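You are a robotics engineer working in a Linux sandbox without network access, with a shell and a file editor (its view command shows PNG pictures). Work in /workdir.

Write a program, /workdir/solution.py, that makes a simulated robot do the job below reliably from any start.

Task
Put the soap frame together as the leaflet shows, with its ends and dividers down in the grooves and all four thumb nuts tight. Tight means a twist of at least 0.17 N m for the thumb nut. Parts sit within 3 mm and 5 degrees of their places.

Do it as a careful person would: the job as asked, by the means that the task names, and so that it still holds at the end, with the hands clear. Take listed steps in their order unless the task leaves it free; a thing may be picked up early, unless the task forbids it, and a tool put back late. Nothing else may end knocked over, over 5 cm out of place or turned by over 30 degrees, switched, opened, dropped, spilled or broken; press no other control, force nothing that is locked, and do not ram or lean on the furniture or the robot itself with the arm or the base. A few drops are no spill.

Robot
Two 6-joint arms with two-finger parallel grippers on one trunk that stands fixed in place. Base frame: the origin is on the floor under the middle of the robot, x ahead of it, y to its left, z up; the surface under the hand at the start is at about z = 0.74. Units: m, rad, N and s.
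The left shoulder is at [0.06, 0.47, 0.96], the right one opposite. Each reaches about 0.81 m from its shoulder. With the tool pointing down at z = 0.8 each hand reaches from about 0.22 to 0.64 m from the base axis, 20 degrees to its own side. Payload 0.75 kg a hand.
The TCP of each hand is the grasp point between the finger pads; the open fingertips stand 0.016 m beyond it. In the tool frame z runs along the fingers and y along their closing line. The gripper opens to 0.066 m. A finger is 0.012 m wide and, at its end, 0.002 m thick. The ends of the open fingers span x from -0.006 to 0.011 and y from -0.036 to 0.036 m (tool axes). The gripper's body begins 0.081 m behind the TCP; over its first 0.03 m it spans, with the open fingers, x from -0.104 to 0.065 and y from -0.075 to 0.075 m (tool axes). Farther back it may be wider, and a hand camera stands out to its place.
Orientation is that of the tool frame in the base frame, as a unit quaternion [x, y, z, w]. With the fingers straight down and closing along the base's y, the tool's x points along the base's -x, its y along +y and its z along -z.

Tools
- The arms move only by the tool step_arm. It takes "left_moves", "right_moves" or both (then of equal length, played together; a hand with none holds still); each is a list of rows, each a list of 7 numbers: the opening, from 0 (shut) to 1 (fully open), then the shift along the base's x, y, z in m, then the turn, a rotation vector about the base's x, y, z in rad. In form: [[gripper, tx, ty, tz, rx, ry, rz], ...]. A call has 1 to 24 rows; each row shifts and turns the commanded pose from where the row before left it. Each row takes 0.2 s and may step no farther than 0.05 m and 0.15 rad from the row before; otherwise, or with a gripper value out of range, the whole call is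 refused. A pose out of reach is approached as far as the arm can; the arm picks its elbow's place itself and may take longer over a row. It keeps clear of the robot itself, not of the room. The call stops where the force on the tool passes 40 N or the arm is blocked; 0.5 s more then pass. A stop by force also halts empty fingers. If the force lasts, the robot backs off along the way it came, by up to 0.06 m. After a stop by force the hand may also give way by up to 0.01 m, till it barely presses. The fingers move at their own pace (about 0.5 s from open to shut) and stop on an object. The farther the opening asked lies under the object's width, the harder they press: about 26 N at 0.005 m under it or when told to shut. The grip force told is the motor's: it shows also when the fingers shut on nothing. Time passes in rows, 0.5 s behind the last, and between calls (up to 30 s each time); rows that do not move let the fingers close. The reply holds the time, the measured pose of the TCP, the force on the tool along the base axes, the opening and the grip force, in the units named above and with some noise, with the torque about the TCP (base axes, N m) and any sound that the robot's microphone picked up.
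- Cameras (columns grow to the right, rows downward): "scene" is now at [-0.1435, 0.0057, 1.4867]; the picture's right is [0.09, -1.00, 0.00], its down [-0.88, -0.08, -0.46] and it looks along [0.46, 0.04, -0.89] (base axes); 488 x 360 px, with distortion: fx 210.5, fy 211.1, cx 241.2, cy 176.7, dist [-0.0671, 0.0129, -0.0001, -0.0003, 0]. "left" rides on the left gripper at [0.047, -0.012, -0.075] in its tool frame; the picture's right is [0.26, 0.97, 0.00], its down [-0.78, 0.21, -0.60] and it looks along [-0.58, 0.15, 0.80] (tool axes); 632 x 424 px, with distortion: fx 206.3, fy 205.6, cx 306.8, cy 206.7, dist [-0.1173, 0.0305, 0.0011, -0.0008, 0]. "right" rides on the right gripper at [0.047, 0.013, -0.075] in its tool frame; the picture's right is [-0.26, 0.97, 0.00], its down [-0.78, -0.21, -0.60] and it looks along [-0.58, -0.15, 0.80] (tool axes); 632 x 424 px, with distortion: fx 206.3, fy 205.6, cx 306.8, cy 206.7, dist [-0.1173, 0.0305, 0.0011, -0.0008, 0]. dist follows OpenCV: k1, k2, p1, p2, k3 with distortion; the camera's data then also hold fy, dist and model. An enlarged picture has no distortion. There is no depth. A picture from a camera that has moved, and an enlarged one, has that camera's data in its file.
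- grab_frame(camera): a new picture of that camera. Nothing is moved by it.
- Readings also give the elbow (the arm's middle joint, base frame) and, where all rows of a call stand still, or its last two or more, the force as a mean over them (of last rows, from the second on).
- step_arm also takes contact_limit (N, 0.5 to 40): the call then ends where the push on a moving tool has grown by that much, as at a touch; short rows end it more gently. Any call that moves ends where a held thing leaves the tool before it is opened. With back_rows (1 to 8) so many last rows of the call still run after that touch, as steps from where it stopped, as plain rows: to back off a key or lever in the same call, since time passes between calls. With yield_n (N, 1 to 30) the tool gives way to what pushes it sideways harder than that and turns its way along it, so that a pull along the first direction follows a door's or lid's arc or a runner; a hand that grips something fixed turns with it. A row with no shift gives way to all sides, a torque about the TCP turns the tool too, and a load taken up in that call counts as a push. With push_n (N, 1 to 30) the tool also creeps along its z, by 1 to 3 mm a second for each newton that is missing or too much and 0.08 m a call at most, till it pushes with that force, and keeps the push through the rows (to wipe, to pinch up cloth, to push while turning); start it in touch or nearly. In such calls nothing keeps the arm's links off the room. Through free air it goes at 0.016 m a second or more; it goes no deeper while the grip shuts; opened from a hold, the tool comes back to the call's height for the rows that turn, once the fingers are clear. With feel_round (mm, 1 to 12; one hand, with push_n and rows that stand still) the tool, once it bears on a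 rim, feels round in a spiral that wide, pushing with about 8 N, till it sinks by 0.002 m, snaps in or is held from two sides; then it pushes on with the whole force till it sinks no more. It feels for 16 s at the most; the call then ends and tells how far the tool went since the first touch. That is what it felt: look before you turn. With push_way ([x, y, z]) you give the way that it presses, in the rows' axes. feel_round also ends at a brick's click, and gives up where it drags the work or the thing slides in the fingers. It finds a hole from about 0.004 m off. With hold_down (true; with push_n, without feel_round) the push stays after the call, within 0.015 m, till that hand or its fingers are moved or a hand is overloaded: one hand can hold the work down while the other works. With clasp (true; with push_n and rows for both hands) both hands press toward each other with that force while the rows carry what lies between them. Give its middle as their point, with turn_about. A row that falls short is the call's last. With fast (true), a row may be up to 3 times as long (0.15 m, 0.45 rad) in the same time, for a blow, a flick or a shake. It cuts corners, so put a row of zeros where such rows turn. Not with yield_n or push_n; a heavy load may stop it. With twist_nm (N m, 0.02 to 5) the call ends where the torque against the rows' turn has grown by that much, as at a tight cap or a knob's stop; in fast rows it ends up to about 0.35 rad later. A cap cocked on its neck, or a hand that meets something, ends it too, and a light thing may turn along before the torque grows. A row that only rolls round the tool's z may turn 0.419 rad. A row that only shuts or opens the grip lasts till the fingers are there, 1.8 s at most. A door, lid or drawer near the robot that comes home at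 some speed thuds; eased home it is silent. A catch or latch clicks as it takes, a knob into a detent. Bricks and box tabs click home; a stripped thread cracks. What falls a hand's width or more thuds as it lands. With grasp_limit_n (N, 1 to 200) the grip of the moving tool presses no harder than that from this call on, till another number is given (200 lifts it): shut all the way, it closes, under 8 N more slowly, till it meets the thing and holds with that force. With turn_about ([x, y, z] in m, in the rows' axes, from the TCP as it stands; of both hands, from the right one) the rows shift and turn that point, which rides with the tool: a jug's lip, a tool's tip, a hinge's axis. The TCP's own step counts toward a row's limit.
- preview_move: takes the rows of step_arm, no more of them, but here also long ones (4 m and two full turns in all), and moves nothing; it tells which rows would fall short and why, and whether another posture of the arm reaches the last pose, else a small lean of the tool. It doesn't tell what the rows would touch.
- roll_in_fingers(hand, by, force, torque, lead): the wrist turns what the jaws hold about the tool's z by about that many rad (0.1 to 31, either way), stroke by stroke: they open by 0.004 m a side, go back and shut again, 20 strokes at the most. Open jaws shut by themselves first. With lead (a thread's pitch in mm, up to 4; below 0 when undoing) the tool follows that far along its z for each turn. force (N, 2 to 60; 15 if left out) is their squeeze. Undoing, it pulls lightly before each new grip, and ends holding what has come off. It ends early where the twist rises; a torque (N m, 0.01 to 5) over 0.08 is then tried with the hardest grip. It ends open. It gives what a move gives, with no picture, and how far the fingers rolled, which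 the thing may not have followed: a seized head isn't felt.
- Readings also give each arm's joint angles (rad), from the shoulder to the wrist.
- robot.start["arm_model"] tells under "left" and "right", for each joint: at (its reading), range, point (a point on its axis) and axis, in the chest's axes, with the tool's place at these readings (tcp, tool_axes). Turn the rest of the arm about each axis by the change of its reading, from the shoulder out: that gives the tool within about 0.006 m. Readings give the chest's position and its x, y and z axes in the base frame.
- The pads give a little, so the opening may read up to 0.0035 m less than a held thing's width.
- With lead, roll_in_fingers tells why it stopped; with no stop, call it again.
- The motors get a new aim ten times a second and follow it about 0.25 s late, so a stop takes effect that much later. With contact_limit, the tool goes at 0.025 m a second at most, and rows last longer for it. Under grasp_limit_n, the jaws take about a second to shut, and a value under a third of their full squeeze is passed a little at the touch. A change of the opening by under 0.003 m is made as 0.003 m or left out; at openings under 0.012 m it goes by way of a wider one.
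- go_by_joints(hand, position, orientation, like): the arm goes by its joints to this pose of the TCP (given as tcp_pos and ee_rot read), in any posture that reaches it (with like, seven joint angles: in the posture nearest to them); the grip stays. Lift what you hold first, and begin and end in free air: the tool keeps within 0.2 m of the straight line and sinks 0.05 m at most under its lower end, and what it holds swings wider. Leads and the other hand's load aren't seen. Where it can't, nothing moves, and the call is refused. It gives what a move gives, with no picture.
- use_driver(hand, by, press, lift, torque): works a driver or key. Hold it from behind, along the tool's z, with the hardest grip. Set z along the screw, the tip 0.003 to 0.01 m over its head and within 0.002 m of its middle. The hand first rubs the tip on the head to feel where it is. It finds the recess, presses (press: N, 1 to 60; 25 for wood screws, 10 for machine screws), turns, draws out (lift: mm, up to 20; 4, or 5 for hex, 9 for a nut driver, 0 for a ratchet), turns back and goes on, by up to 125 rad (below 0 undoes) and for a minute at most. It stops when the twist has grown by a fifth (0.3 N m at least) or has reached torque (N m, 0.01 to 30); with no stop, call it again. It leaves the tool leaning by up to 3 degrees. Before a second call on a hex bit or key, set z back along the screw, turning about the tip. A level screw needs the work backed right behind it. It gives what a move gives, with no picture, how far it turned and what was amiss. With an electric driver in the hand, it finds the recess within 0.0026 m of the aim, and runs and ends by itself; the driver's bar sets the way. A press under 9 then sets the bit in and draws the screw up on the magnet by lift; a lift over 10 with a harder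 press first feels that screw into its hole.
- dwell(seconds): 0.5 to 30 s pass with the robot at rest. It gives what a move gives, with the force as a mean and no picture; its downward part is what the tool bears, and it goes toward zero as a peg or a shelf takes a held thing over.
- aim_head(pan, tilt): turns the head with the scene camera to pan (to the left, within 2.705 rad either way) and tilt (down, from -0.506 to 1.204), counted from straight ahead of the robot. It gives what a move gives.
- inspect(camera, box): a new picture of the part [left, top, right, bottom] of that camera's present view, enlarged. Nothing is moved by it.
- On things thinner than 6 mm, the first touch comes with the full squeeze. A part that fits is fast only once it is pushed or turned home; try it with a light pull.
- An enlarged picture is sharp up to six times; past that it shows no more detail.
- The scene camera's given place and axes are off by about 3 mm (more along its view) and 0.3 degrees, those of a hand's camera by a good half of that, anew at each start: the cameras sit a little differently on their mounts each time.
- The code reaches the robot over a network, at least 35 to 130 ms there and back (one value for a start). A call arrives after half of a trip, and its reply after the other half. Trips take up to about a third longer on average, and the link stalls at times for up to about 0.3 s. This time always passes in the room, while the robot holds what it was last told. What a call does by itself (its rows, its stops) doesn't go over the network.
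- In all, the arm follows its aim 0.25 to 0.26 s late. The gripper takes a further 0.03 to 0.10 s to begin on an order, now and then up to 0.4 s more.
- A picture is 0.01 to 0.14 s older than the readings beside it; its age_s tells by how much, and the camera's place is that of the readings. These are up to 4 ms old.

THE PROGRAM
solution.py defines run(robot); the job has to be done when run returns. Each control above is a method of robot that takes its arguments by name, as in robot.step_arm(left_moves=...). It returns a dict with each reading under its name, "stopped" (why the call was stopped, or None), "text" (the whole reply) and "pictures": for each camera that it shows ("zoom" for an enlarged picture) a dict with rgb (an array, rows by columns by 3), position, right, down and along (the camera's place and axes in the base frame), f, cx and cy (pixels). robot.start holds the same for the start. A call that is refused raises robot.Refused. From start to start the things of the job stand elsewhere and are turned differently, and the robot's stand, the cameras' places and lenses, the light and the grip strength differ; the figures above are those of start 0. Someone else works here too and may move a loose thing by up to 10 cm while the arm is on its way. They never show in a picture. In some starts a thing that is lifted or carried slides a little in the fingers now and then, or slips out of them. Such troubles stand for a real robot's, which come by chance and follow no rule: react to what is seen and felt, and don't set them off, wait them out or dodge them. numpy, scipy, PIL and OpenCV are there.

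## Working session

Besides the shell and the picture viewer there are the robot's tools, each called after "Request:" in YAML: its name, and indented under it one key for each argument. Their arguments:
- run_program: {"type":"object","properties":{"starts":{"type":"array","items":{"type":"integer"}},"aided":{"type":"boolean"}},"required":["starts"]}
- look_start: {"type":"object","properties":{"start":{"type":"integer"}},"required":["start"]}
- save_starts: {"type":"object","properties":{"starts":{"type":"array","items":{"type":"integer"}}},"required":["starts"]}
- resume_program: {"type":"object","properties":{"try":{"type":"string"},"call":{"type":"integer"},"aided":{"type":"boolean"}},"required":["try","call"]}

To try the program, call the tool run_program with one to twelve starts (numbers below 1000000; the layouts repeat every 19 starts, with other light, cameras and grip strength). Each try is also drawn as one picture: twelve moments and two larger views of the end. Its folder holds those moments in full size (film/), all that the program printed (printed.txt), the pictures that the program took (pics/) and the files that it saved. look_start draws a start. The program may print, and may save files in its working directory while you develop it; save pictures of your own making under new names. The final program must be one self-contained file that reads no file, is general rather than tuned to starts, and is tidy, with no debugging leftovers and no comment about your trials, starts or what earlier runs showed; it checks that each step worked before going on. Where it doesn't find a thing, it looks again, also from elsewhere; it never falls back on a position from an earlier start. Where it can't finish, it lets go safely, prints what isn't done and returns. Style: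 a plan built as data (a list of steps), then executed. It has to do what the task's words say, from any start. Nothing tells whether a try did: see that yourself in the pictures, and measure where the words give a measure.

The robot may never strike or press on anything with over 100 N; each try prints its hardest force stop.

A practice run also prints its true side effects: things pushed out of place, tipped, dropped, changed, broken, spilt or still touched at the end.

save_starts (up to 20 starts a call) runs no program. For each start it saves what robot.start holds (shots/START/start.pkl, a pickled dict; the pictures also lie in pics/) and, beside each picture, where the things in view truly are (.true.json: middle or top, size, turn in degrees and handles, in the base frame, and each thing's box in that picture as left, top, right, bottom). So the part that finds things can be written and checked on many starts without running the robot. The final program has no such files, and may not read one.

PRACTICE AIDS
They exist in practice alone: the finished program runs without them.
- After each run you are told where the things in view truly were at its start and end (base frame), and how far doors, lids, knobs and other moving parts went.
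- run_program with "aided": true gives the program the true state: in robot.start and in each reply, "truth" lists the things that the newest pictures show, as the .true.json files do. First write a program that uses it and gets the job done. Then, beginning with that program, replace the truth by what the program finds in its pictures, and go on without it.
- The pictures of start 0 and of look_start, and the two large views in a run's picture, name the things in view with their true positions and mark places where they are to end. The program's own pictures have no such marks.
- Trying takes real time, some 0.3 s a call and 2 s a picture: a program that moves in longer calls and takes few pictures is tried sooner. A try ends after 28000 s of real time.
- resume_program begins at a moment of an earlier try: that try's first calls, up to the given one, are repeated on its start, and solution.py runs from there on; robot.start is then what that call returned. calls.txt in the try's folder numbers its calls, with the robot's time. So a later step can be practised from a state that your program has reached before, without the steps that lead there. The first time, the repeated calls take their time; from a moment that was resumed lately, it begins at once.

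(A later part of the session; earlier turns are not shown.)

```bash
cd /workdir && cat src/h_routes.py src/g_scene.py
```

```text
# ---------------------------------------------------------------- choosing grasps and routes

Choice = collections.namedtuple("Choice", "cost action arguments")
NO_WAY = Choice(np.inf, None, ())
DETOUR = 6.0
NUT_GRIP = 0.023

# Turns after which a part still stands the same way, and those that stand it on its head.
ALIKE = {"side": [np.eye(4)], "end": [np.eye(4), HALF_TURN], "divider": [np.eye(4), HALF_TURN],
         "nut": [level((0, 0, 0), yaw * DEG) for yaw in range(0, 360, 15)]}
UPENDED = pose(Z * WALL, DOWN)


def cheapest(choices):
    return min(choices, key=lambda choice: choice.cost, default=NO_WAY)


@functools.lru_cache(maxsize=None)
def grasps_of(kind):
    """Tool poses in the part's axes: by its faces from above, and by its edges if it lies flat."""
    if kind == "nut":
        return [pose(Z * 0.0115, DOWN @ rot(Y * tilt * DEG)) @ pose(-PAD - Z * 0.002) for tilt in range(-180, 180, 10)]
    places = (0, -0.023, 0.023, -0.07, 0.07) if kind == "side" else (0, -0.01, 0.01, -0.019, 0.019, -0.028, 0.028)
    grasps = [pose((x, 0, WALL - 0.012), DOWN @ rot(Y * tilt * DEG)) @ pose(-PAD)
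              for x in places for tilt in (*range(-72, 73, 12), -42, -30, 30, 42) if abs(tilt) < 45 or abs(x) > 0.02 and x * tilt > 0]
    tips = pose((-PAD[0], 0, min(THICK[kind] / 2 - MM, 4 * MM) - FINGERTIP[0] * MM))
    grasps += [pose((x, 0, WALL / 2), rot(X * sign * np.pi / 2) @ rot(Y * tilt * DEG)) @ tips
               for x in (0, -0.023, 0.023) for sign in (-1, 1) for tilt in (0, -20, 20)]
    return grasps + [HALF_TURN @ grasp for grasp in grasps if kind == "side"]


def span(kind, grasp):
    """The part's width between the fingers."""
    return THICK[kind] if abs(grasp[2, 1]) < 0.7 else SHAPES[kind].high[2]


def opening_for(kind, grasp):
    return min(span(kind, grasp) + 0.022, FULL_OPENING)


def roomy_gripper(opening):
    return gripper_shape(round(opening / MM), 0.006)


def open_gripper(kind, at, grasp):
    """The room that the gripper takes up as it comes for a part at this pose."""
    gripper = Body("gripper", at @ grasp)
    gripper.shape = roomy_gripper(opening_for(kind, grasp))
    return gripper


def stance_cost(hand, tool, opening, obstacles, lift=0.04):
    """How awkward it is for the hand to work at this pose and to rise from it."""
    top = shifted(tool, Z * lift)
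    if not (tool[2, 2] < 0.1 and hand.reaches(top, 0.004) and hand.reaches(tool)):
        return np.inf
    gripper, ground = roomy_gripper(opening), [b for b in obstacles if b.kind in GROUND]
    room = clearance(gripper, tool, [b for b in obstacles if b not in ground], 0.02)
    if room < MM or clearance(gripper, tool, ground, MM) < MM / 2:
        return np.inf
    q = hand.joints_at(tool)
    terms = (np.arccos(np.clip(-tool[2, 2], -1, 1)) / 0.55, 0.008 / room, 0.03 / hand.chain.spare(hand.reading_at(tool)),
             0.3 / (np.pi - abs(q[5])), 0.5 / q[4], q[3] / 1.2)
    return sum(term ** 2 for term in terms)


def upright_over(hand, point):
    """The tool pose that points straight down at the point, with the wrist in the middle of its roll."""
    tool = pose(point, DOWN)
    return pose(point, hand.heading(tool) @ DOWN)


def can_turn_nut(hand, point, obstacles, spare):
    tool = upright_over(hand, point + Z * NUT_GRIP)
    sweep = (tool @ level((0, 0, 0), roll) for roll in np.arange(-3, 3, 0.5))
    return hand.reaches(tool, spare) and all(clearance(roomy_gripper(0.046), at, obstacles, 0.006) > 0.005 for at in sweep)


def free_place(hand, scene, reserved=()):
    """The action that stands what the hand holds on the board, well clear of all else."""
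    part, others, options = hand.held, [*scene.obstacles(), *reserved], []
    for point, turn in itertools.product(scene.board_points(0.04), ALIKE["nut"][::3]):
        at = pose(point) @ turn
        room = clearance(part.shape, at, others, 0.08)
        if room > 0.005:
            cost = stance_cost(hand, at @ hand.grasp, opening_for(part.kind, hand.grasp), [scene.board, *others])
            options.append(Choice(cost + (0.06 / room) ** 2 + 4 * norm(point - part.place), "set_down", (hand, at)))
    return cheapest(options)


class Siting:
    """Chooses where to slide the frame, so that the hands get at its nuts and it is clear of
    the `wanted` bodies."""

    def __init__(self, hands, scene, wanted=()):
        self.hands, self.scene, self.base, self.wanted = hands, scene, scene.base, wanted
        self.around, self.frame = scene.obstacles(scene.base), scene.with_riders(scene.base)

    def serves(self, at, seats, spare):
        moved = at @ inv(self.base.pose)
        return (all(any(can_turn_nut(hand, carry(moved, seat.place), self.around, spare) for hand in self.hands) for seat in seats)
                and all(clearance(b.shape, moved @ b.pose, self.wanted) > spare / 2 for b in self.frame))

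    def gripping(self, goal):
        """The best grip on a side by which to draw the frame to the goal."""
        options, sides = [], [b for b in self.frame if b.kind == "side"]
        for hand, side, grasp in itertools.product(self.hands, sides, grasps_of("side")):
            if grasp[2, 2] < -0.8 and not hand.held:
                cost = stance_cost(hand, side.pose @ grasp, 0.04, self.around + [b for b in self.frame if b is not side])
                cost += stance_cost(hand, goal @ side.local @ grasp, 0.04, self.around) + (carry(grasp, PAD)[0] / 0.02) ** 2
                options.append(Choice(cost, "slide_base", (hand, side, grasp, goal)))
        return cheapest(options)

    def next_action(self, seats, spare):
        """The least slide that serves; if loose nuts bar every such slide, the move of one of them."""
        base, nuts, clearing = self.base, self.scene.loose("nut"), NO_WAY
        for slide in slides(0.2, 0.02, 60, 10) if self.gripping(base.pose).cost < np.inf else ():
            way = [Body("base", nudged(base.pose, slide * share)) for share in (1, 0.75, 0.5, 0.25)]
            corners = carry(inv(self.scene.board.pose) @ way[0].pose, base.shape.corners)
            if (abs(corners) > BOARD / 2 + 0.01)[:, :2].any() or not self.serves(way[0].pose, seats, spare):
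                continue
            barring = [b for b in self.around
                       if clearance(b.shape, b.pose, way, 0.01) < clearance(b.shape, b.pose, [base], 0.007) - MM]
            if not barring and (choice := self.gripping(way[0].pose)).cost < np.inf:
                return choice
            if barring and clearing is NO_WAY and set(barring) <= set(nuts):
                clearing = Choice(DETOUR, "move_aside", (barring[0], way))
        return clearing


class Router:
    """Chooses how a part gets to a seat: straight, from hand to hand, or by way of the board."""

    def __init__(self, hands, scene, seat):
        self.hands, self.scene, self.seat, self.kind = hands, scene, seat, seat.kind
        self.obstacles, self.tables = scene.scenery(*scene.robot), {}

    def other(self, hand):
        return self.hands[hand is self.hands[0]]

    def stance(self, hand, at, grasp, lift=0.04, but=()):
        lever = abs(carry(grasp, PAD)[0]) / (0.02 if self.kind == "side" else 0.04)
        obstacles = [b for b in self.obstacles if b not in but]
        return lever ** 2 + stance_cost(hand, at @ grasp, opening_for(self.kind, grasp), obstacles, lift)

    def seating(self, hand, grasp):
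        return cheapest(Choice(self.stance(hand, self.seat.pose @ turn, grasp, self.seat.gates[0] + 0.025),
                               "insert", (hand, self.seat, turn)) for turn in ALIKE[self.kind])

    def meeting(self, grasps):
        """A pose of the part in the air at which both hands can have their grasps on it."""
        left, right = (grasps[hand] for hand in self.hands)
        gripper = open_gripper(self.kind, np.eye(4), right)
        if not -0.9 < left[:3, 2] @ right[:3, 2] < 0.75:
            return None
        if clearance(roomy_gripper(opening_for(self.kind, left)), left, [gripper], 0.008) < 0.008:
            return None
        up, leftward = unit(-left[:3, 2] - right[:3, 2]), unit(right[:3, 2] - left[:3, 2])
        between = pose((left[:3, 3] + right[:3, 3]) / 2, np.c_[np.cross(leftward, up), leftward, up])
        for roll, yaw, height in itertools.product((0, -30, 30, -60, 60, -90), (0, -25, 25), (0.95, 1.03)):
            at = pose((0.36, 0, height), rot(Z * yaw * DEG) @ rot(Y * roll * DEG)) @ inv(between)
            if all(hand.reaches(at @ grasps[hand] @ pose(-Z * back), 0.03) for hand in self.hands for back in (0, 0.07)):
                shapes = [(SHAPES[self.kind], at)] + [(gripper.shape, at @ grasp) for grasp in (left, right)]
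                if all(clearance(*placed, self.obstacles) > 0.025 for placed in shapes):
                    return at
        return None

    def passing(self, hand, grasp, passes):
        taker = self.other(hand)
        for cost, onward in self.table(taker, passes - 1):
            for turn in ALIKE[self.kind]:
                at = self.meeting({hand: grasp, taker: turn @ onward})
                if at is not None:
                    return Choice(DETOUR + cost, "hand_over", (hand, taker, turn @ onward, at))
        return NO_WAY

    def spots(self):
        """Free places on the board, near both arms, from which a nut can go straight to the seat."""
        tried, chosen, others = [], [], self.scene.obstacles()
        ways = [(hand, turn, grasp) for hand in self.hands for _, grasp in self.table(hand, 0)[:10] for turn in ALIKE["nut"][::2]]
        for point in sorted(self.scene.board_points(0.015), key=lambda p: max(norm(p - h.chain.shoulder) for h in self.hands)):
            if len(chosen) < 3 and point[0] > 0.28 and all(norm(point - p) > 0.05 for p in tried):
                if clearance(SHAPES["nut"], pose(point), others) > 0.024:
                    tried.append(point)
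                    if any(self.stance(hand, pose(point) @ turn, grasp) < 2 * DETOUR for hand, turn, grasp in ways):
                        chosen.append(point)
        return chosen

    def setting_down(self, hand, grasp):
        """Stands a nut where either hand can take it anew; from a lean it rights itself."""
        options = []
        for rank, spot in enumerate(self.spots):
            for lean, turn in itertools.product((0, -15, 15), ALIKE["nut"][::2]):
                at = pose(spot + Z * COLLAR_R * abs(np.sin(lean * DEG))) @ turn @ pose(rotation=rot(Y * lean * DEG))
                options.append(Choice(2 * DETOUR + 2 * rank + abs(lean) / 2 + self.stance(hand, at, grasp), "set_down", (hand, at)))
        return cheapest(options)

    def onward(self, hand, grasp, passes):
        """The best next action for a hand that holds the part so."""
        best = self.seating(hand, grasp)
        if passes and best.cost > DETOUR:
            by_board = self.kind == "nut" and passes == 1
            best = cheapest([best, self.setting_down(hand, grasp) if by_board else self.passing(hand, grasp, passes)])
        return best

    def table(self, hand, passes):
        """The grasps from which this hand gets the part to the seat, cheapest first."""
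        if (hand, passes) not in self.tables:
            rows = [(self.onward(hand, grasp, passes).cost, grasp) for grasp in grasps_of(self.kind)]
            self.tables[hand, passes] = sorted((row for row in rows if row[0] < np.inf), key=lambda row: row[0])
        return self.tables[hand, passes]

    def picks(self, parts, ignored=()):
        """The ways to pick up one of these parts, easiest first."""
        picks = []
        for part, hand, grasp in itertools.product(parts, self.hands, grasps_of(self.kind)):
            turns = ALIKE[self.kind]
            if self.kind != "nut" and part.pose[2, 2] < 0.7:
                turns = turns + [UPENDED @ turn for turn in turns]
            picks.append(cheapest(Choice(self.stance(hand, part.pose @ turn, grasp, but=(part, *ignored)),
                                         "pick", (hand, part, turn, grasp)) for turn in turns))
        return sorted((pick for pick in picks if pick.cost < np.inf), key=lambda pick: pick.cost)

    def fetching(self, parts, ignored=()):
        """The way to pick up one of these parts that leads on best."""
        best, picks = NO_WAY, self.picks(parts, ignored)
        for passes, (cost, action, (hand, part, turn, grasp)) in itertools.product(range(3), picks):
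            if cost + passes * (DETOUR + 1) < best.cost and (passes < 2 or best is NO_WAY):
                best = cheapest([best, Choice(cost + self.onward(hand, grasp, passes).cost, action, (hand, part, turn, grasp))])
        return best

    def next_action(self):
        """Goes on with a part that is held; else fetches one, first any that has fallen on the frame."""
        for hand in (h for h in self.hands if h.held):
            best = self.onward(hand, hand.grasp, 1)
            return best if best.cost < np.inf else self.onward(hand, hand.grasp, 2)
        parts, base = self.scene.loose(self.kind), self.scene.base
        best = self.fetching([p for p in parts if (abs(carry(inv(base.pose), p.place)) < BASE / 2)[:2].all()])
        if best is NO_WAY:
            best = self.fetching(parts)
            if best.cost > 4 * DETOUR and (unbarred := self.fetching(parts, self.scene.with_riders(base))).cost < best.cost - 2 * DETOUR:
                return Choice(unbarred.cost, "make_room", unbarred.arguments)
        return best


class Seat(Body):
    """Where on the base a part belongs.  Its gates are the heights at which the part can catch:
    the top of the grooves, the tips of the studs, and the shanks under their threads."""

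    def __init__(self, kind, x, y, yaw, base):
        height = BASE[2] + WALL * (kind == "nut")
        super().__init__(kind, level((x, y, height), yaw * DEG), base)
        self.gates = [WALL] if kind in GROOVES else [top - height for top in (STUD_TOP, SHANK_TOP) if top > height]
        self.home, self.part, self.tight = self.local, None, False

    @property
    def landing(self):
        """Where the part comes to rest by its own weight."""
        return self.pose @ pose(Z * THREAD_START * (self.kind == "nut"))

    def follow(self, sides):
        """Lays a plate's seat midway between its two grooves, which shift with the sides' play."""
        floors = [np.r_[carry(inv(side.home), self.home[:3, 3])[0], SIDE_THICK / 2 - GROOVE_DEPTH, 0] for side in sides]
        a, b = (carry(inv(self.home) @ side.local, floor) for side, floor in zip(sides, floors))
        self.local = self.home @ level((a + b) * (0.5, 0.5, 0), (b - a)[1] / (b - a)[0])

    def heights(self, part):
        """How high the part's two lower ends stand over the seat."""
        reach = part.shape.high[0] * (self.kind != "nut")
        return carry(inv(self.pose) @ part.pose, [(-reach, 0, 0), (reach, 0, 0)])[:, 2]

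    def nearest_turn(self, part):
        return min(ALIKE[self.kind], key=lambda turn: norm(offset(self.pose @ turn, part.pose)[3:]))

    def lines_up(self, part):
        miss = offset(self.pose @ self.nearest_turn(part), part.pose)
        return norm(miss[:2]) < 0.003 and norm(miss[3:]) < (15 if self.kind == "nut" else 5) * DEG

    def bears(self, part):
        return self.lines_up(part) and -0.003 < self.heights(part).max() < 0.002 + THREAD_START * (self.kind == "nut")

    def accept(self, part):
        height = np.clip(self.heights(part)[0], 0, THREAD_START) * (self.kind == "nut")
        self.part, part.home = part, self.local @ self.nearest_turn(part)
        part.parent, part.local = self.parent, shifted(part.home, Z * height)

    def vacate(self):
        self.part.attach(None)
        self.part.home, self.part, self.tight = None, None, False


# ---------------------------------------------------------------- what is where

Verdict = collections.namedtuple("Verdict", "merit share pose")
GROUND = ("table", "board")


class Scene:
    """The things on the table, as far as they have been found."""

    def __init__(self, robot_bodies):
        self.robot, self.fixed = robot_bodies, [Body("table"), Body("trunk"), *robot_bodies]
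        self.board, self.leaflet, self.base = Body("board"), Body("leaflet"), Body("base")
        self.parts = [Body(kind, level((x, y, 0), np.pi / 2), self.board) for kind, x, y in RACK]
        self.parts += [Body(kind) for kind in 2 * ["side"] + 4 * ["nut"]]
        self.kit = [self.board, Body("rack", parent=self.board), self.base, *self.parts]
        self.seats = {name: Seat(*place, self.base) for name, place in SEATS.items()}
        self.lost = {b for b in (self.leaflet, *self.kit) if b.parent is None}

    def things(self, *but):
        """What has been found of the kit, without `but` and what rides on it."""
        return [b for b in self.kit if not any(map(b.rides_on, (*self.lost, *but)))]

    def scenery(self, *but):
        return self.things(*but) + [b for b in (self.leaflet, *self.fixed) if b not in (*self.lost, *but)]

    def obstacles(self, *but):
        """What stands up from the table and the board, apart from the arms."""
        return [b for b in self.scenery(*self.robot, *but) if b.kind not in GROUND]

    def loose(self, kind):
        return [b for b in self.things(self.base, *self.robot) if b.kind == kind]

    def board_points(self, pitch):
        grid = itertools.product(np.arange(-0.39, 0.4, pitch), np.arange(-0.145, 0.15, pitch), [0])
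        return carry(self.board.pose, list(grid))

    def with_riders(self, body):
        return [body] + [b for b in self.kit if b.parent is body and b not in self.lost]

    def near_board(self, points):
        if self.board in self.lost:
            return norm(points[:, :2], axis=1) < 0.8
        return (abs(carry(inv(self.board.pose), points)) < BOARD / 2 + 0.2).all(1)

    def judge(self, body, at, loose, sightings):
        """Fits the body from this pose on, and tells how well the pictures then bear it out."""
        body.pose, group = at, self.with_riders(body)
        views = [s.view for s in sightings if s.view.shows(s.view.project(carry(at, body.shape.bulk))).any()]
        fit = Fit(views, group, self.scenery(body) + group, {body: loose})
        if 0.4 < fit.share() < 0.9:
            fit = Fit(views, group, self.scenery(body) + group, {body: loose})
        colour = max(agreement(sightings, b.shape, b.pose)[0] for b in group if b.kind in (body.kind, "side"))
        middle = carry(body.pose, [body.shape.bulk.mean(0)])
        vacant = all(b.shape.distance(carry(inv(b.pose), middle), MM) > 0 for b in self.things(body))
        share = fit.share() * (fit.matches() > 12 and colour > 0 and vacant)
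        return Verdict(abs(colour) ** 0.5 * share ** 3, share, body.pose)

    def find(self, body, sightings, hints=(), least=0.6):
        """Searches the pictures for a lost thing: at the poses hinted at, and then everywhere,
        in one way of resting after the other."""
        eye, ground = sightings[0].view.camera.place, [b for b in self.things() if b.kind in ("board", "base")]
        doubt = 3 + 30 * body.shape.radius, 1 + 0.3 / body.shape.radius
        verdicts = [self.judge(body, at, sliding(at, *doubt), sightings) for at in hints]
        best = max([Verdict(0.05, 0, None), *verdicts], key=lambda verdict: verdict.merit)
        for lay in 2 * LAYS[body.kind]:
            if best.share > 0.85:
                break
            for guess in guesses(sightings, body.shape, lay, self.near_board):
                for at in (guess, guess @ HALF_TURN)[:1 + (body.kind in ("side", "board"))]:
                    if lay is not None:
                        at = grounded(body.shape, at, eye, ground)
                    verdict = self.judge(body, at, spread(*doubt) if lay is None else sliding(at, *doubt), sightings)
                    if lay is None and verdict.merit > best.merit:
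                        verdict = verdict._replace(pose=grounded(body.shape, verdict.pose, eye, self.things(), askew=True))
                    if verdict.merit > best.merit * (1 if lay == 0 else 1.2):
                        best = verdict
        self.dev = best  # DEV
        if best.share > least:
            body.pose = best.pose
            self.mark_found(body, sightings)

    def mark_found(self, body, sightings):
        self.lost.discard(body)
        for sighting in sightings:
            sighting.add(self.with_riders(body))

    def find_leaflet(self, views):
        """It stands somewhere behind the board and faces it."""
        best, loose = Verdict(0, 0, None), {self.leaflet: spread([16, 16, 0], [0, 0, 6])}
        for along, behind in itertools.product(np.arange(-0.24, 0.25, 0.04), (0.3, 0.34)):
            self.leaflet.pose = self.board.pose @ pose((along, behind, -BOARD[2]))
            fit = Fit(views, [self.leaflet], self.scenery() + [self.leaflet], loose)
            if fit.share() * fit.matches() > best.merit:
                best = Verdict(fit.share() * fit.matches(), fit.share(), self.leaflet.pose)
        self.dev = best  # DEV
        if best.share > 0.4:
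            self.leaflet.pose = best.pose
            self.lost.discard(self.leaflet)

    def find_furniture(self, views):
        """Finds the board, beginning from the teal dividers in its rack, and levels the camera by it."""
        sightings, hints = [Sighting(view, self.scenery()) for view in views], []
        rays, behind = map(np.vstack, zip(*(s.strays(TEAL) for s in sightings)))
        if len(rays):
            anchor = np.median(behind + rays / rays[:, 2:] * (BOARD[2] + WALL / 2), axis=0) - Z * WALL / 2
            hints = np.array([level(anchor, yaw * DEG) @ inv(pose((*RACK[3][1:], 0))) for yaw in range(0, 360, 3)])
            hints = hints[np.argsort(-agreement(sightings, self.board.shape, hints))[:6]]
        self.find(self.board, sightings, hints, least=0.72)
        if self.board in self.lost:
            raise Setback("the work board is not to be seen")
        loose = {self.board: sliding(self.board.pose, 8, 1), views[0].camera: spread(4, 0.3)}
        Fit(views, self.things(), self.scenery(), loose)

    def hints(self, body, sightings):
        """Where colour alone would not find a lost thing: a part in its seat, the base under the sides."""
        if body is not self.base:
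            return [seat.landing for seat in self.seats.values() if seat.kind == body.kind and not seat.part]
        sides = [b for b in self.with_riders(body) if b.kind == "side"]
        poses = np.array([nudged(body.pose, slide) for slide in slides(0.12, 0.01, 40, 5)])
        scores = sum(agreement(sightings, side.shape, poses @ side.local) for side in sides)
        return poses[np.argsort(-scores)[:6]] if sides else []

    def search(self, views):
        """Searches the views for all that is lost."""
        missing = [b for b in (self.base, *self.parts) if b in self.lost]
        sightings = [Sighting(view, self.scenery()) for view in views if missing]
        for body in missing:
            self.find(body, sightings, self.hints(body, sightings))

    def lose(self, body):
        for seat in self.seats.values():
            if seat.part is body:
                seat.vacate()
        body.attach(None)
        self.lost.add(body)

    def update(self, views):
        """Confirms each thing where it was last seen, and searches for the others."""
        for body in (self.base, *self.parts):
            if body in self.things(*self.robot):
                seated = body.home is not None
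                amount = PLAY[body.kind] if seated else sliding(body.pose, 3, 1.5)
                fit = Fit(views, self.with_riders(body), self.scenery(), {body: amount})
                if fit.share() < (0.45 if seated else 0.65) and fit.count() > 8:
                    fit.undo()
                    self.lose(body)
        self.search(views)
```

```bash
cd /workdir && cat dev/d.sh; dev/d.sh 020_start15 165 300 | cut -c1-220 | head -70; ls runs/020_start15 | head -40
```

```text
#!/bin/bash
# d.sh run from to
cat /workdir/runs/$1/detail.txt | grep -v '^bo\[' | cut -c1-200 | tr -s ' ' | sed 's/\[ /[/g' | awk -v a=$2 -v b=$3 '$1+0>=a && $1+0<=b'
166 look l derr [0.2 0.2 -0.2 -0. 0.2 0.1] sh 0.95
172 settled in 5 [-0.4 -1.2 59.4 -0.1 0.2 -0. ] sunk [-0. -0.2 52.9 0.4 -0.1 0.1]
175 look l derr [-0.2 -0.5 0. 0. -0. -0.1] sh 0.95
175 seen [-0.1 0.1 52.9 0.5 -0.3 -0.1]
176 down [-1.2 -0.7 41.8 -0.1 0.1 -0.2]
177 down [-0.1 0.4 23. 0. 0. -0. ]
178 down [-0.2 -0. 6.9 -0.1 -0. -0.2]
179 down [-0.3 0.1 0.1 -0.1 -0. -0.2]
186 look l derr [-0.2 0.6 -0.1 0.1 0.1 0. ] sh 0.94 side:0.91
186 left at [-0.5 -0.8 0. -0.4 0. 0.1]
186 t0 slide_base left 1 
189 look l derr [-0.4 -2.2 -2. -0.7 0.6 -0.1] sh 0.94
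191 look l derr [-0. 0.1 -0.3 0. 0.1 0.2] sh 0.93
205 look l derr [0.2 0.1 0.8 0.2 0.1 0.4] sh 0.98 base:0.98
205 slid, off by [12.3 1.1 -0. -0. 0. -0.5]
205 t0 pick right 12 (-28,-48)
209 look r derr [-2.9 0.3 -4.5 2. -1.1 -1.1] sh 0.86 end:0.83
211 look r derr [0.3 0. 0.1 0. 0.3 0.1] sh 0.85 end:0.80
220 t207 slide_base left 1 
224 look l derr [-0.8 0.4 -0.5 -0.1 -0.3 0.1] sh 0.97
226 look l derr [-0.1 -0.3 -0.2 0.1 0.1 0.2] sh 0.95
238 look l derr [1. -0.1 0.4 0.1 0.2 -0.2] sh 0.97 base:0.98
238 slid, off by [20.6 4.3 0. 0. 0. -3.7]
238 place first end: no end is found that an arm can bring to its seat
249 survey lost [] leaflet [750.2 14.7] -91
249 place first end: no end is found that an arm can bring to its seat
257 survey lost [] leaflet [750.2 14.7] -91
257 place first end: no end is found that an arm can bring to its seat
265 survey lost [] leaflet [750.2 14.7] -91
265 place first end: no end is found that an arm can bring to its seat
273 survey lost [] leaflet [750.2 14.7] -91
273 place first end: no end is found that an arm can bring to its seat
281 survey lost [] leaflet [750.2 14.7] -91
281 place first end: no end is found that an arm can bring to its seat
281 t0 set_down right 6 (-26,-49)
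285 look r derr [-3.2 -2. 0.3 -1. -0.8 -0. ] sh 0.96
calls.txt
detail.txt
film
film.png
fit0014.jpg
fit0016.jpg
fit0031.jpg
fit0035.jpg
fit0049.jpg
fit0059.jpg
fit0063.jpg
fit0067.jpg
fit0077.jpg
fit0080.jpg
fit0082.jpg
fit0097.jpg
fit0101.jpg
fit0110.jpg
fit0114.jpg
fit0128.jpg
fit0138.jpg
fit0143.jpg
fit0152.jpg
fit0166.jpg
fit0175.jpg
fit0186.jpg
fit0189.jpg
fit0191.jpg
fit0205.jpg
fit0209.jpg
fit0211.jpg
fit0224.jpg
fit0226.jpg
fit0238.jpg
fit0285.jpg
log.pkl
look0014.pkl
look0016.pkl
look0031.pkl
look0035.pkl
```

```bash
cd /workdir && dev/d.sh 020_start5 270 560 | cut -c1-200 | head -150
```

```text
276 t285 insert left 3 (0,-30)
282 look l derr [-3.3 -0.3 -5.3 0. 1.5 0.7] sh 0.95
286 look l derr [-0.3 0.5 0.1 0.2 -0. 0.2] sh 0.94
295 settled in 8 [0.4 -1.4 64.1 -0.3 -0.5 -0.1] sunk [0.6 -1. 58.9 -0.1 -0.2 -0.1]
295 CAUGHT
300 look l derr [-0.1 0.2 0.3 -0.1 -0. -0.1] sh 0.94
309 settled in 8 [0.1 -1.4 63.8 -0.2 0.1 -0.5] sunk [-0.8 0.2 56.8 0.4 0.6 -0.5]
312 look l derr [0. -0.3 -0.3 0. -0.1 0. ] sh 0.95
312 seen [0.5 0. 56.1 0.2 -0. -1. ]
313 down [0.4 0.9 40.2 -0. -0.2 -0. ]
314 down [0.3 0.5 23.9 0.1 -0.1 0. ]
315 down [0.2 0.7 7.5 0.1 -0.1 0. ]
316 down [0.6 -0.2 4.3 -0.3 -0.2 0.2]
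317 down [0.6 -0. -0.7 0.1 -0. 0.1]
324 look l derr [0.3 0.2 0.1 0. 0.1 0. ] sh 0.92 divider:0.62
324 left at [-0.1 -0. 0.8 -0.1 -2.5 0.3]
324 place first divider: the divider is not down in its seat
335 survey lost [] leaflet [742.1 159.3] -95
335 t0 pick right 12 (-28,-72)
340 look r derr [2.7 -1. 9.6 0.4 0.4 0. ] sh 0.92 divider:0.93
344 look r derr [1.6 3.2 -0.1 -0. 0.1 0.4] sh 0.93 divider:0.95
353 t362 hand_over right 7 (0,0)
357 place first divider: the divider is not seen in the right fingers
366 survey lost [] leaflet [742.1 159.3] -95
366 t0 hand_over right 7 (0,0)
369 look r derr [-4.8 -1. -8.1 -0.3 -0.2 -0.2] sh 0.88
369 place first divider: the left hand has no free way
378 survey lost [] leaflet [742.1 159.3] -95
378 t0 hand_over right 7 (0,12)
381 look r derr [0.5 -1.2 -0.1 -0. -0.1 -0. ] sh 0.92
383 look l derr [2.4 -1.2 5.7 -0.2 -1.5 -1. ] sh 0.97 hand:0.85 pads:[-6.9 -0.7 15.5 4.9 -19.4 4.1]0.85
385 look l derr [0.4 -0.2 -0. 0. 0. 0.1] sh 0.94 hand:0.76 pads:[-6.7 -0.7 15.5 4.8 -19.1 4.2]0.76
392 t411 insert left 1 (0,12)
400 look l derr [-1.5 -0.8 -3.9 -0.3 1.5 0.1] sh 0.95
404 look l derr [-0. 0.6 -0.2 0.1 -0.2 0.2] sh 0.95
413 settled in 8 [2.6 -0.7 63.2 0.4 -0.5 -0.4] sunk [2.3 -1. 56.2 0. -0.8 -0.6]
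416 look l derr [-0. 0. -0.2 -0. 0.1 0.1] sh 0.95
416 seen [-0.3 -1.4 54.9 -0.5 2.1 -0.2]
417 down [-0.5 -1.5 38.8 0. 0. 0.3]
418 down [-0.9 -0.8 22.8 0. 0.2 0. ]
419 down [-1.3 0.3 11.5 0.3 0.4 0.2]
420 down [-1.7 2.2 11.5 0.6 0.6 0.5]
424 look l derr [0.5 -0.3 0.5 0.1 -0. 0. ] sh 0.90
425 down [-2.9 2.7 11.5 0.6 0.4 0.8]
429 look l derr [0.2 0.6 0. 0. -0. 0. ] sh 0.91
430 down [-3.8 2.1 11.3 0.4 0.8 0.7]
434 look l derr [-0.3 -0.5 -0. -0. 0.1 0. ] sh 0.91
434 place first divider: the divider sticks on its way down
446 survey lost [] leaflet [742.1 159.3] -95
446 t0 insert left 1 (1,11)
451 look l derr [0.1 0.4 0. -0.1 -0.1 -0.4] sh 0.96
455 look l derr [-0.2 -0.3 -0.3 0. 0. 0. ] sh 0.96
458 settled in 2 [-0.4 0.6 62.7 0.3 0.3 -0.1] sunk [0.1 -0.8 56.9 -0.3 -0. -0.2]
461 look l derr [-0.1 0.1 -0.1 -0. 0.1 0.1] sh 0.96
461 seen [-0.6 -1. 57.2 -0.4 0.9 -0.2]
462 down [0.8 -0.6 41.1 -0.1 -0.1 0. ]
463 down [0.3 0.2 24.6 -0. 0.1 -0.2]
464 down [0.5 -0.1 8.5 -0. 0.2 -0.2]
465 down [0.2 2. 4.8 0.4 0.1 0.4]
466 down [-0.5 2.8 4.7 0.6 0.4 0.4]
470 look l derr [0.3 0.4 0.1 0.1 -0. 0.2] sh 0.90
471 down [-6.6 -1.5 10.6 0.5 1.1 0.7]
475 look l derr [1.5 -1.7 1.4 -0.4 -0.4 -0.5] sh 0.91
476 down [1.2 3.9 8.9 0.5 0.1 -0.2]
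480 look l derr [-1.7 2.1 -1.6 0.4 0.4 0.6] sh 0.91
480 place first divider: the divider sticks on its way down
492 survey lost [] leaflet [742.1 159.3] -95
492 t0 insert left 1 (2,10)
497 look l derr [-0. -0.9 0.7 -0.3 -0.1 -0.6] sh 0.94
501 look l derr [-0.3 0.2 -0.7 0.2 0. 0.3] sh 0.96
506 settled in 4 [-0.8 0.7 64.5 0.2 0.4 0.1] sunk [0.4 0.2 57.2 -0.2 -0.2 0.1]
509 look l derr [0.1 0.1 0.1 -0.1 -0. -0. ] sh 0.95
509 seen [-0.1 -0.1 58.6 -0.3 0.5 0.3]
509 CAUGHT
514 look l derr [0.3 -0.4 0.4 0. -0. -0. ] sh 0.94
522 settled in 7 [-1. 0.8 64.2 0.8 -0. 0. ] sunk [0.3 -1. 55.3 -0. -0.5 0.1]
525 look l derr [0.1 0.3 -0.3 -0.1 0.1 0. ] sh 0.96
525 seen [-0.8 -1. 55.6 -0.1 0.8 0. ]
526 down [0.8 -0.7 39.4 -0.3 0.1 -0.3]
527 down [0.2 -0.6 22.6 -0.3 -0.1 -0.3]
528 down [0.4 -0.9 7.4 -0.4 0.1 -0.2]
529 down [0. 1.2 7.7 0.3 0.2 -0.3]
533 look l derr [-0. -0.3 -0.1 0.2 -0.2 0.2] sh 0.91
534 down [-6.3 0.3 10.7 0.5 0.9 0.3]
538 look l derr [1.4 -1.6 1.7 -0.4 -0.2 -0.4] sh 0.92
539 down [1.3 3.4 6.6 0.4 0.1 -0.3]
543 look l derr [-1.5 2. -1.6 0.5 0.2 0.5] sh 0.91
543 place first divider: the divider sticks on its way down
545 t556 set_down left 2 (1,8)
551 look l derr [-0.8 -0.8 1.7 -1. -0.1 -0.1] sh 0.89
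```

```bash
cd /workdir && cat dev/tr.py; python3 dev/tr.py 020_start5 divider left 305-358 | cut -c1-250
```

```text
# tr.py run kind hand calls...: the thing of that kind nearest to the hand
import pickle,sys,numpy as np
log=pickle.load(open(f'/workdir/runs/{sys.argv[1]}/log.pkl','rb'))
calls={e[0]:e for e in log if e[1]=='call'}
pat,h=sys.argv[2:4];ns=[]
for a in sys.argv[4:]: ns+=list(range(int(a.split('-')[0]),int(a.split('-')[-1])+1))
for n in ns:
    r=calls[n][4];m=n
    while h+'_tcp_pos' not in calls[m][4]: m-=1
    q=calls[m][4];tr=r.get('truth') or []
    b=[t for t in tr if 'base' in t['name']];T=[t for t in tr if pat in t['name']];s=''
    if T:
        t=min(T,key=lambda t:np.linalg.norm(np.array(t['centre'])-q[h+'_tcp_pos']));s=f"{t['centre']} y{t['yaw']:.0f} t{t['tilt']}"
        if b: s+=f" base {b[0]['centre']} y{b[0]['yaw']:.0f} t{b[0]['tilt']}"
    print(n,calls[n][2][:4],len(calls[n][3].get(h+'_moves',[])),np.round(q[h+'_tcp_pos'],3),'w%.1f'%(q[h+'_width']*1e3),np.round(q[h+'_contact_force']),s,(r.get('stopped') or '')[:60],*[l for l in r['text'].split('\n') if 'ound' in l])
305 step 1 [0.429 0.071 0.89 ] w2.9 [  6. -10.  -0.] [0.43, 0.076, 0.863] y-90 t0 base [0.429, 0.032, 0.795] y-90 t0 
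306 step 1 [0.429 0.071 0.892] w2.9 [ 10. -15.  -1.] [0.43, 0.076, 0.865] y-90 t0 base [0.429, 0.032, 0.795] y-90 t0 
307 step 1 [0.43  0.072 0.891] w2.9 [ 3. -4.  0.] [0.43, 0.077, 0.864] y-90 t0 base [0.429, 0.032, 0.795] y-90 t0 
308 step 1 [0.429 0.071 0.89 ] w2.9 [ 2. -5. -0.] [0.43, 0.076, 0.864] y-91 t0 base [0.429, 0.032, 0.795] y-90 t0 
309 step 2 [0.428 0.072 0.884] w2.9 [-2.  2.  4.] [0.429, 0.077, 0.857] y-90 t1 base [0.429, 0.032, 0.795] y-90 t0 
310 insp 0 [0.428 0.072 0.884] w2.9 [-2.  2.  4.] [0.429, 0.077, 0.857] y-90 t1 base [0.429, 0.032, 0.795] y-90 t0 
311 insp 0 [0.428 0.072 0.884] w2.9 [-2.  2.  4.] [0.429, 0.077, 0.857] y-90 t1 base [0.429, 0.032, 0.795] y-90 t0 
312 grab 0 [0.428 0.072 0.884] w2.9 [-2.  2.  4.] [0.429, 0.077, 0.857] y-90 t1 base [0.429, 0.032, 0.795] y-90 t0 
313 step 3 [0.428 0.073 0.868] w2.9 [ 2. -2.  4.] [0.428, 0.078, 0.841] y-89 t0 base [0.429, 0.032, 0.795] y-90 t0 
314 step 3 [0.428 0.073 0.851] w2.9 [ 2. -2.  4.] [0.429, 0.078, 0.825] y-89 t0 base [0.429, 0.032, 0.795] y-90 t0 
315 step 3 [0.428 0.073 0.835] w2.9 [ 2. -3.  4.] [0.429, 0.078, 0.808] y-89 t0 base [0.429, 0.032, 0.795] y-90 t0 
316 step 1 [0.428 0.072 0.832] w2.9 [0. 1. 4.] [0.429, 0.078, 0.805] y-89 t0 base [0.429, 0.032, 0.795] y-90 t0 
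317 step 1 [0.428 0.072 0.827] w2.9 [-6. 12.  3.] [0.429, 0.078, 0.8] y-89 t1 base [0.429, 0.032, 0.795] y-90 t0 
318 step 1 [0.429 0.072 0.827] w2.9 [ 4. -5. -1.] [0.43, 0.078, 0.8] y-89 t0 base [0.429, 0.032, 0.795] y-90 t0 
319 step 1 [0.428 0.072 0.827] w25.7 [ 3. -3. -3.] [0.43, 0.078, 0.799] y-89 t0 base [0.429, 0.032, 0.795] y-90 t0 
320 step 4 [0.428 0.072 0.856] w25.7 [ 1. -1. -7.] [0.43, 0.078, 0.799] y-89 t0 base [0.429, 0.032, 0.795] y-90 t0 
321 step 2 [0.427 0.072 0.881] w25.7 [-0. -0. -8.] [0.43, 0.078, 0.799] y-89 t0 base [0.429, 0.032, 0.795] y-90 t0 
322 insp 0 [0.427 0.072 0.881] w25.7 [-0. -0. -8.] [0.43, 0.078, 0.799] y-89 t0 base [0.429, 0.032, 0.795] y-90 t0 
323 insp 0 [0.427 0.072 0.881] w25.7 [-0. -0. -8.] [0.43, 0.078, 0.799] y-89 t0 base [0.429, 0.032, 0.795] y-90 t0 
324 grab 0 [0.427 0.072 0.881] w25.7 [-0. -0. -8.] [0.43, 0.078, 0.799] y-89 t0 base [0.429, 0.032, 0.795] y-90 t0 
325 step 4 [0.427 0.072 0.91 ] w25.7 [ 1. -1. -7.] [0.43, 0.078, 0.799] y-89 t0 base [0.429, 0.032, 0.795] y-90 t0 
326 step 4 [0.427 0.07  0.974] w25.7 [ 0. -1. -7.] [0.43, 0.078, 0.799] y-89 t0 base [0.429, 0.032, 0.795] y-90 t0 
327 step 22 [0.25  0.593 1.049] w25.7 [7. 3. 4.] [0.43, 0.078, 0.799] y-89 t0 base [0.429, 0.032, 0.795] y-90 t0 
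328 go_b 0 [0.25  0.593 1.048] w25.7 [6. 3. 3.] [0.43, 0.078, 0.799] y-89 t0 base [0.429, 0.032, 0.795] y-90 t0 
329 go_b 0 [0.25  0.593 1.048] w25.7 [6. 3. 2.] [0.43, 0.078, 0.799] y-89 t0 base [0.429, 0.032, 0.795] y-90 t0 
330 insp 0 [0.25  0.593 1.048] w25.7 [6. 3. 2.] [0.43, 0.078, 0.799] y-89 t0 base [0.429, 0.032, 0.795] y-90 t0 
331 insp 0 [0.25  0.593 1.048] w25.7 [6. 3. 2.] [0.43, 0.078, 0.799] y-89 t0 base [0.429, 0.032, 0.795] y-90 t0 
332 insp 0 [0.25  0.593 1.048] w25.7 [6. 3. 2.] [0.43, 0.078, 0.799] y-89 t0 base [0.429, 0.032, 0.795] y-90 t0 
333 insp 0 [0.25  0.593 1.048] w25.7 [6. 3. 2.] [0.43, 0.078, 0.799] y-89 t0 base [0.429, 0.032, 0.795] y-90 t0 
334 insp 0 [0.25  0.593 1.048] w25.7 [6. 3. 2.] [0.43, 0.078, 0.799] y-89 t0 base [0.429, 0.032, 0.795] y-90 t0 
335 insp 0 [0.25  0.593 1.048] w25.7 [6. 3. 2.] [0.43, 0.078, 0.799] y-89 t0 base [0.429, 0.032, 0.795] y-90 t0 
336 step 0 [0.25  0.593 1.048] w25.7 [5. 2. 3.] [0.43, 0.078, 0.799] y-89 t0 base [0.429, 0.032, 0.795] y-90 t0 
337 step 0 [0.25  0.593 1.048] w25.7 [5. 3. 2.] [0.43, 0.078, 0.799] y-89 t0 base [0.429, 0.032, 0.795] y-90 t0 
338 insp 0 [0.25  0.593 1.048] w25.7 [5. 3. 2.] [0.43, 0.078, 0.799] y-89 t0 base [0.429, 0.032, 0.795] y-90 t0 
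339 insp 0 [0.25  0.593 1.048] w25.7 [5. 3. 2.] [0.43, 0.078, 0.799] y-89 t0 base [0.429, 0.032, 0.795] y-90 t0 
340 grab 0 [0.25  0.593 1.048] w25.7 [5. 3. 2.] [0.43, 0.078, 0.799] y-89 t0 base [0.429, 0.032, 0.795] y-90 t0 
341 step 0 [0.25  0.593 1.048] w25.7 [6. 3. 2.] [0.43, 0.078, 0.799] y-89 t0 base [0.429, 0.032, 0.795] y-90 t0 
342 insp 0 [0.25  0.593 1.048] w25.7 [6. 3. 2.] [0.43, 0.078, 0.799] y-89 t0 base [0.429, 0.032, 0.795] y-90 t0 
343 insp 0 [0.25  0.593 1.048] w25.7 [6. 3. 2.] [0.43, 0.078, 0.799] y-89 t0 base [0.429, 0.032, 0.795] y-90 t0 
344 grab 0 [0.25  0.593 1.048] w25.7 [6. 3. 2.] [0.43, 0.078, 0.799] y-89 t0 base [0.429, 0.032, 0.795] y-90 t0 
345 step 0 [0.25  0.593 1.048] w25.7 [5. 3. 4.] [0.43, 0.078, 0.799] y-90 t0 base [0.429, 0.032, 0.795] y-90 t0 
346 step 0 [0.25  0.593 1.048] w25.7 [6. 3. 3.] [0.43, 0.078, 0.799] y-90 t0 base [0.429, 0.032, 0.795] y-90 t0 
347 step 0 [0.25  0.593 1.048] w25.7 [6. 2. 2.] [0.43, 0.078, 0.799] y-90 t0 base [0.429, 0.032, 0.795] y-90 t0 
348 step 0 [0.25  0.593 1.048] w25.7 [5. 4. 3.] [0.43, 0.078, 0.799] y-90 t0 base [0.429, 0.032, 0.795] y-90 t0 
349 step 0 [0.25  0.593 1.048] w25.7 [7. 2. 3.] [0.43, 0.078, 0.799] y-90 t0 base [0.429, 0.032, 0.795] y-90 t0 
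350 step 0 [0.25  0.593 1.048] w25.7 [5. 3. 3.] [0.43, 0.08, 0.799] y-91 t1 base [0.429, 0.033, 0.795] y-90 t0 
351 step 0 [0.25  0.593 1.048] w25.7 [6. 2. 2.] [0.43, 0.08, 0.799] y-91 t1 base [0.429, 0.033, 0.795] y-90 t0 
352 step 0 [0.25  0.593 1.048] w25.7 [5. 3. 2.] [0.427, 0.078, 0.81] y-90 t2 base [0.429, 0.032, 0.795] y-90 t0 
353 step 0 [0.25  0.593 1.048] w25.7 [6. 3. 3.] [0.424, 0.076, 0.867] y-93 t7 base [0.426, 0.031, 0.795] y-89 t0 
354 step 0 [0.25  0.593 1.048] w25.7 [6. 3. 2.] [0.424, 0.075, 0.906] y-94 t8 base [0.426, 0.031, 0.795] y-89 t0 
355 step 0 [0.25  0.593 1.048] w25.7 [6. 3. 2.] [0.356, 0.007, 0.901] y170 t73 base [0.426, 0.031, 0.795] y-89 t0 
356 insp 0 [0.25  0.593 1.048] w25.7 [6. 3. 2.] [0.356, 0.007, 0.901] y170 t73 base [0.426, 0.031, 0.795] y-89 t0 
357 grab 0 [0.25  0.593 1.048] w25.7 [6. 3. 2.] [0.356, 0.007, 0.901] y170 t73 base [0.426, 0.031, 0.795] y-89 t0 
358 step 0 [0.25  0.593 1.048] w25.7 [5. 2. 1.] [0.349, -0.244, 0.779] y-90 t0 base [0.426, 0.031, 0.795] y-89 t0 
```

View /workdir/runs/020_start5/fit0324.jpg

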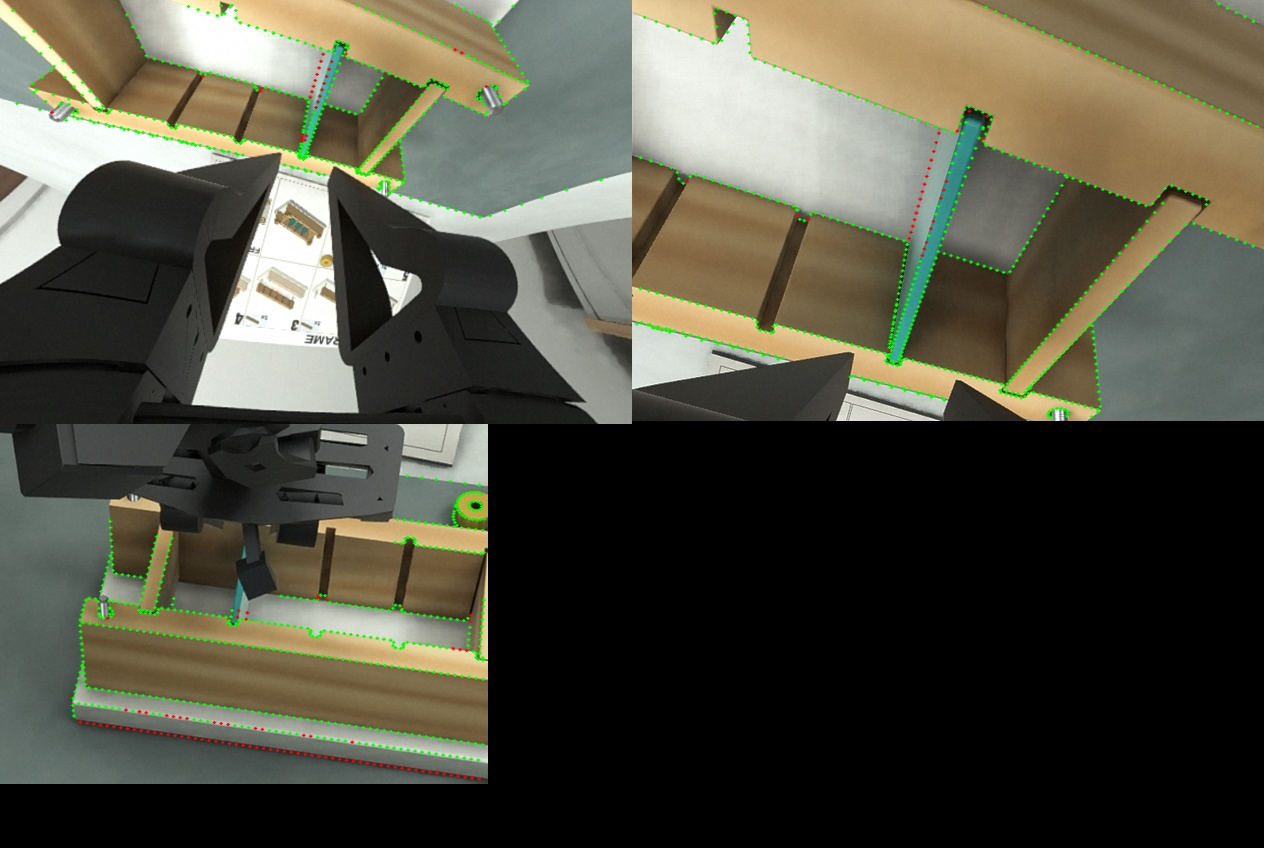

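```bash
cd /workdir && python3 dev/tr.py 020_start5 divider left 392 400 416-421 425 430 462-466 471 476 | cut -c1-250; python3 dev/tr.py 020_start5 nut left 300 353 354 355 366 381 400 420 | cut -c1-200
```

```text
392 step 0 [0.355 0.026 0.934] w2.9 [ 4. -5.  0.] [0.356, 0.002, 0.912] y175 t69 base [0.426, 0.031, 0.795] y-89 t0 
400 grab 0 [0.419 0.074 0.905] w2.9 [ 2. -1.  5.] [0.432, 0.077, 0.871] y-89 t91 base [0.426, 0.031, 0.795] y-89 t0 
416 grab 0 [0.417 0.076 0.885] w2.9 [-2.  2.  2.] [0.431, 0.078, 0.851] y-90 t89 base [0.426, 0.031, 0.795] y-89 t0 
417 step 3 [0.419 0.077 0.869] w2.9 [-8. 10.  1.] [0.432, 0.078, 0.835] y-90 t91 base [0.426, 0.031, 0.795] y-89 t0 
418 step 3 [0.42  0.076 0.853] w2.9 [ 2. -1.  4.] [0.432, 0.077, 0.819] y-90 t91 base [0.426, 0.031, 0.795] y-89 t0 
419 step 3 [0.42  0.075 0.842] w2.9 [ 0.  0. 10.] [0.433, 0.077, 0.808] y-89 t91 base [0.426, 0.031, 0.795] y-89 t0 
420 step 2 [0.42  0.074 0.841] w3.1 [-0. -2. 14.] [0.433, 0.076, 0.808] y-88 t91 base [0.426, 0.031, 0.795] y-89 t0 
421 step 1 [0.421 0.074 0.841] w2.9 [ 1. -1. -1.] [0.434, 0.076, 0.808] y-88 t90 base [0.426, 0.031, 0.795] y-89 t0 
425 step 2 [0.421 0.074 0.841] w3.1 [ 0. -1. 14.] [0.435, 0.076, 0.808] y-89 t90 base [0.426, 0.031, 0.795] y-89 t0 
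430 step 2 [0.422 0.074 0.841] w3.1 [ 3. -6. 14.] [0.435, 0.076, 0.808] y-89 t90 base [0.426, 0.031, 0.795] y-89 t0 
462 step 3 [0.417 0.077 0.878] w2.9 [-1. -0.  4.] [0.43, 0.078, 0.844] y-89 t90 base [0.426, 0.031, 0.795] y-89 t0 
463 step 3 [0.417 0.076 0.861] w2.9 [ 1. -2.  5.] [0.431, 0.078, 0.828] y-89 t90 base [0.426, 0.031, 0.795] y-89 t0 
464 step 3 [0.417 0.076 0.845] w2.9 [ 1. -2.  4.] [0.431, 0.078, 0.812] y-89 t90 base [0.426, 0.031, 0.795] y-89 t0 
465 step 1 [0.417 0.075 0.841] w2.9 [-13.  14.   3.] [0.431, 0.076, 0.808] y-89 t90 base [0.426, 0.031, 0.795] y-89 t0 
466 step 2 [0.418 0.074 0.841] w2.9 [ 2. -5. 14.] [0.431, 0.076, 0.808] y-88 t90 base [0.426, 0.031, 0.795] y-89 t0 
471 step 12 [0.426 0.078 0.848] w2.9 [-11.  12.   4.] [0.43, 0.077, 0.814] y-92 t105 base [0.426, 0.031, 0.795] y-89 t0 
476 step 13 [0.416 0.076 0.842] w2.9 [ 10. -13.  -1.] [0.432, 0.077, 0.809] y-90 t88 base [0.426, 0.031, 0.795] y-89 t0 
300 grab 0 [0.429 0.072 0.89 ] w2.9 [-0. -0. -2.] [0.564, -0.055, 0.757] y159 t0 base [0.429, 0.032, 0.795] y-90 t0 
353 step 0 [0.25  0.593 1.048] w25.7 [6. 3. 3.] [0.564, -0.055, 0.757] y159 t0 base [0.426, 0.031, 0.795] y-89 t0 
354 step 0 [0.25  0.593 1.048] w25.7 [6. 3. 2.] [0.564, -0.055, 0.757] y159 t0 base [0.426, 0.031, 0.795] y-89 t0 
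355 step 0 [0.25  0.593 1.048] w25.7 [6. 3. 2.] [0.564, -0.055, 0.757] y159 t0 base [0.426, 0.031, 0.795] y-89 t0 
366 insp 0 [0.25  0.593 1.048] w25.7 [5. 3. 3.] [0.564, -0.055, 0.757] y159 t0 base [0.426, 0.031, 0.795] y-89 t0 
381 grab 0 [0.25  0.593 1.048] w25.7 [5. 3. 2.] [0.564, -0.055, 0.757] y159 t0 base [0.426, 0.031, 0.795] y-89 t0 
400 grab 0 [0.419 0.074 0.905] w2.9 [ 2. -1.  5.] [0.564, -0.055, 0.757] y159 t0 base [0.426, 0.031, 0.795] y-89 t0 
420 step 2 [0.42  0.074 0.841] w3.1 [-0. -2. 14.] [0.564, -0.055, 0.757] y159 t0 base [0.426, 0.031, 0.795] y-89 t0 
```

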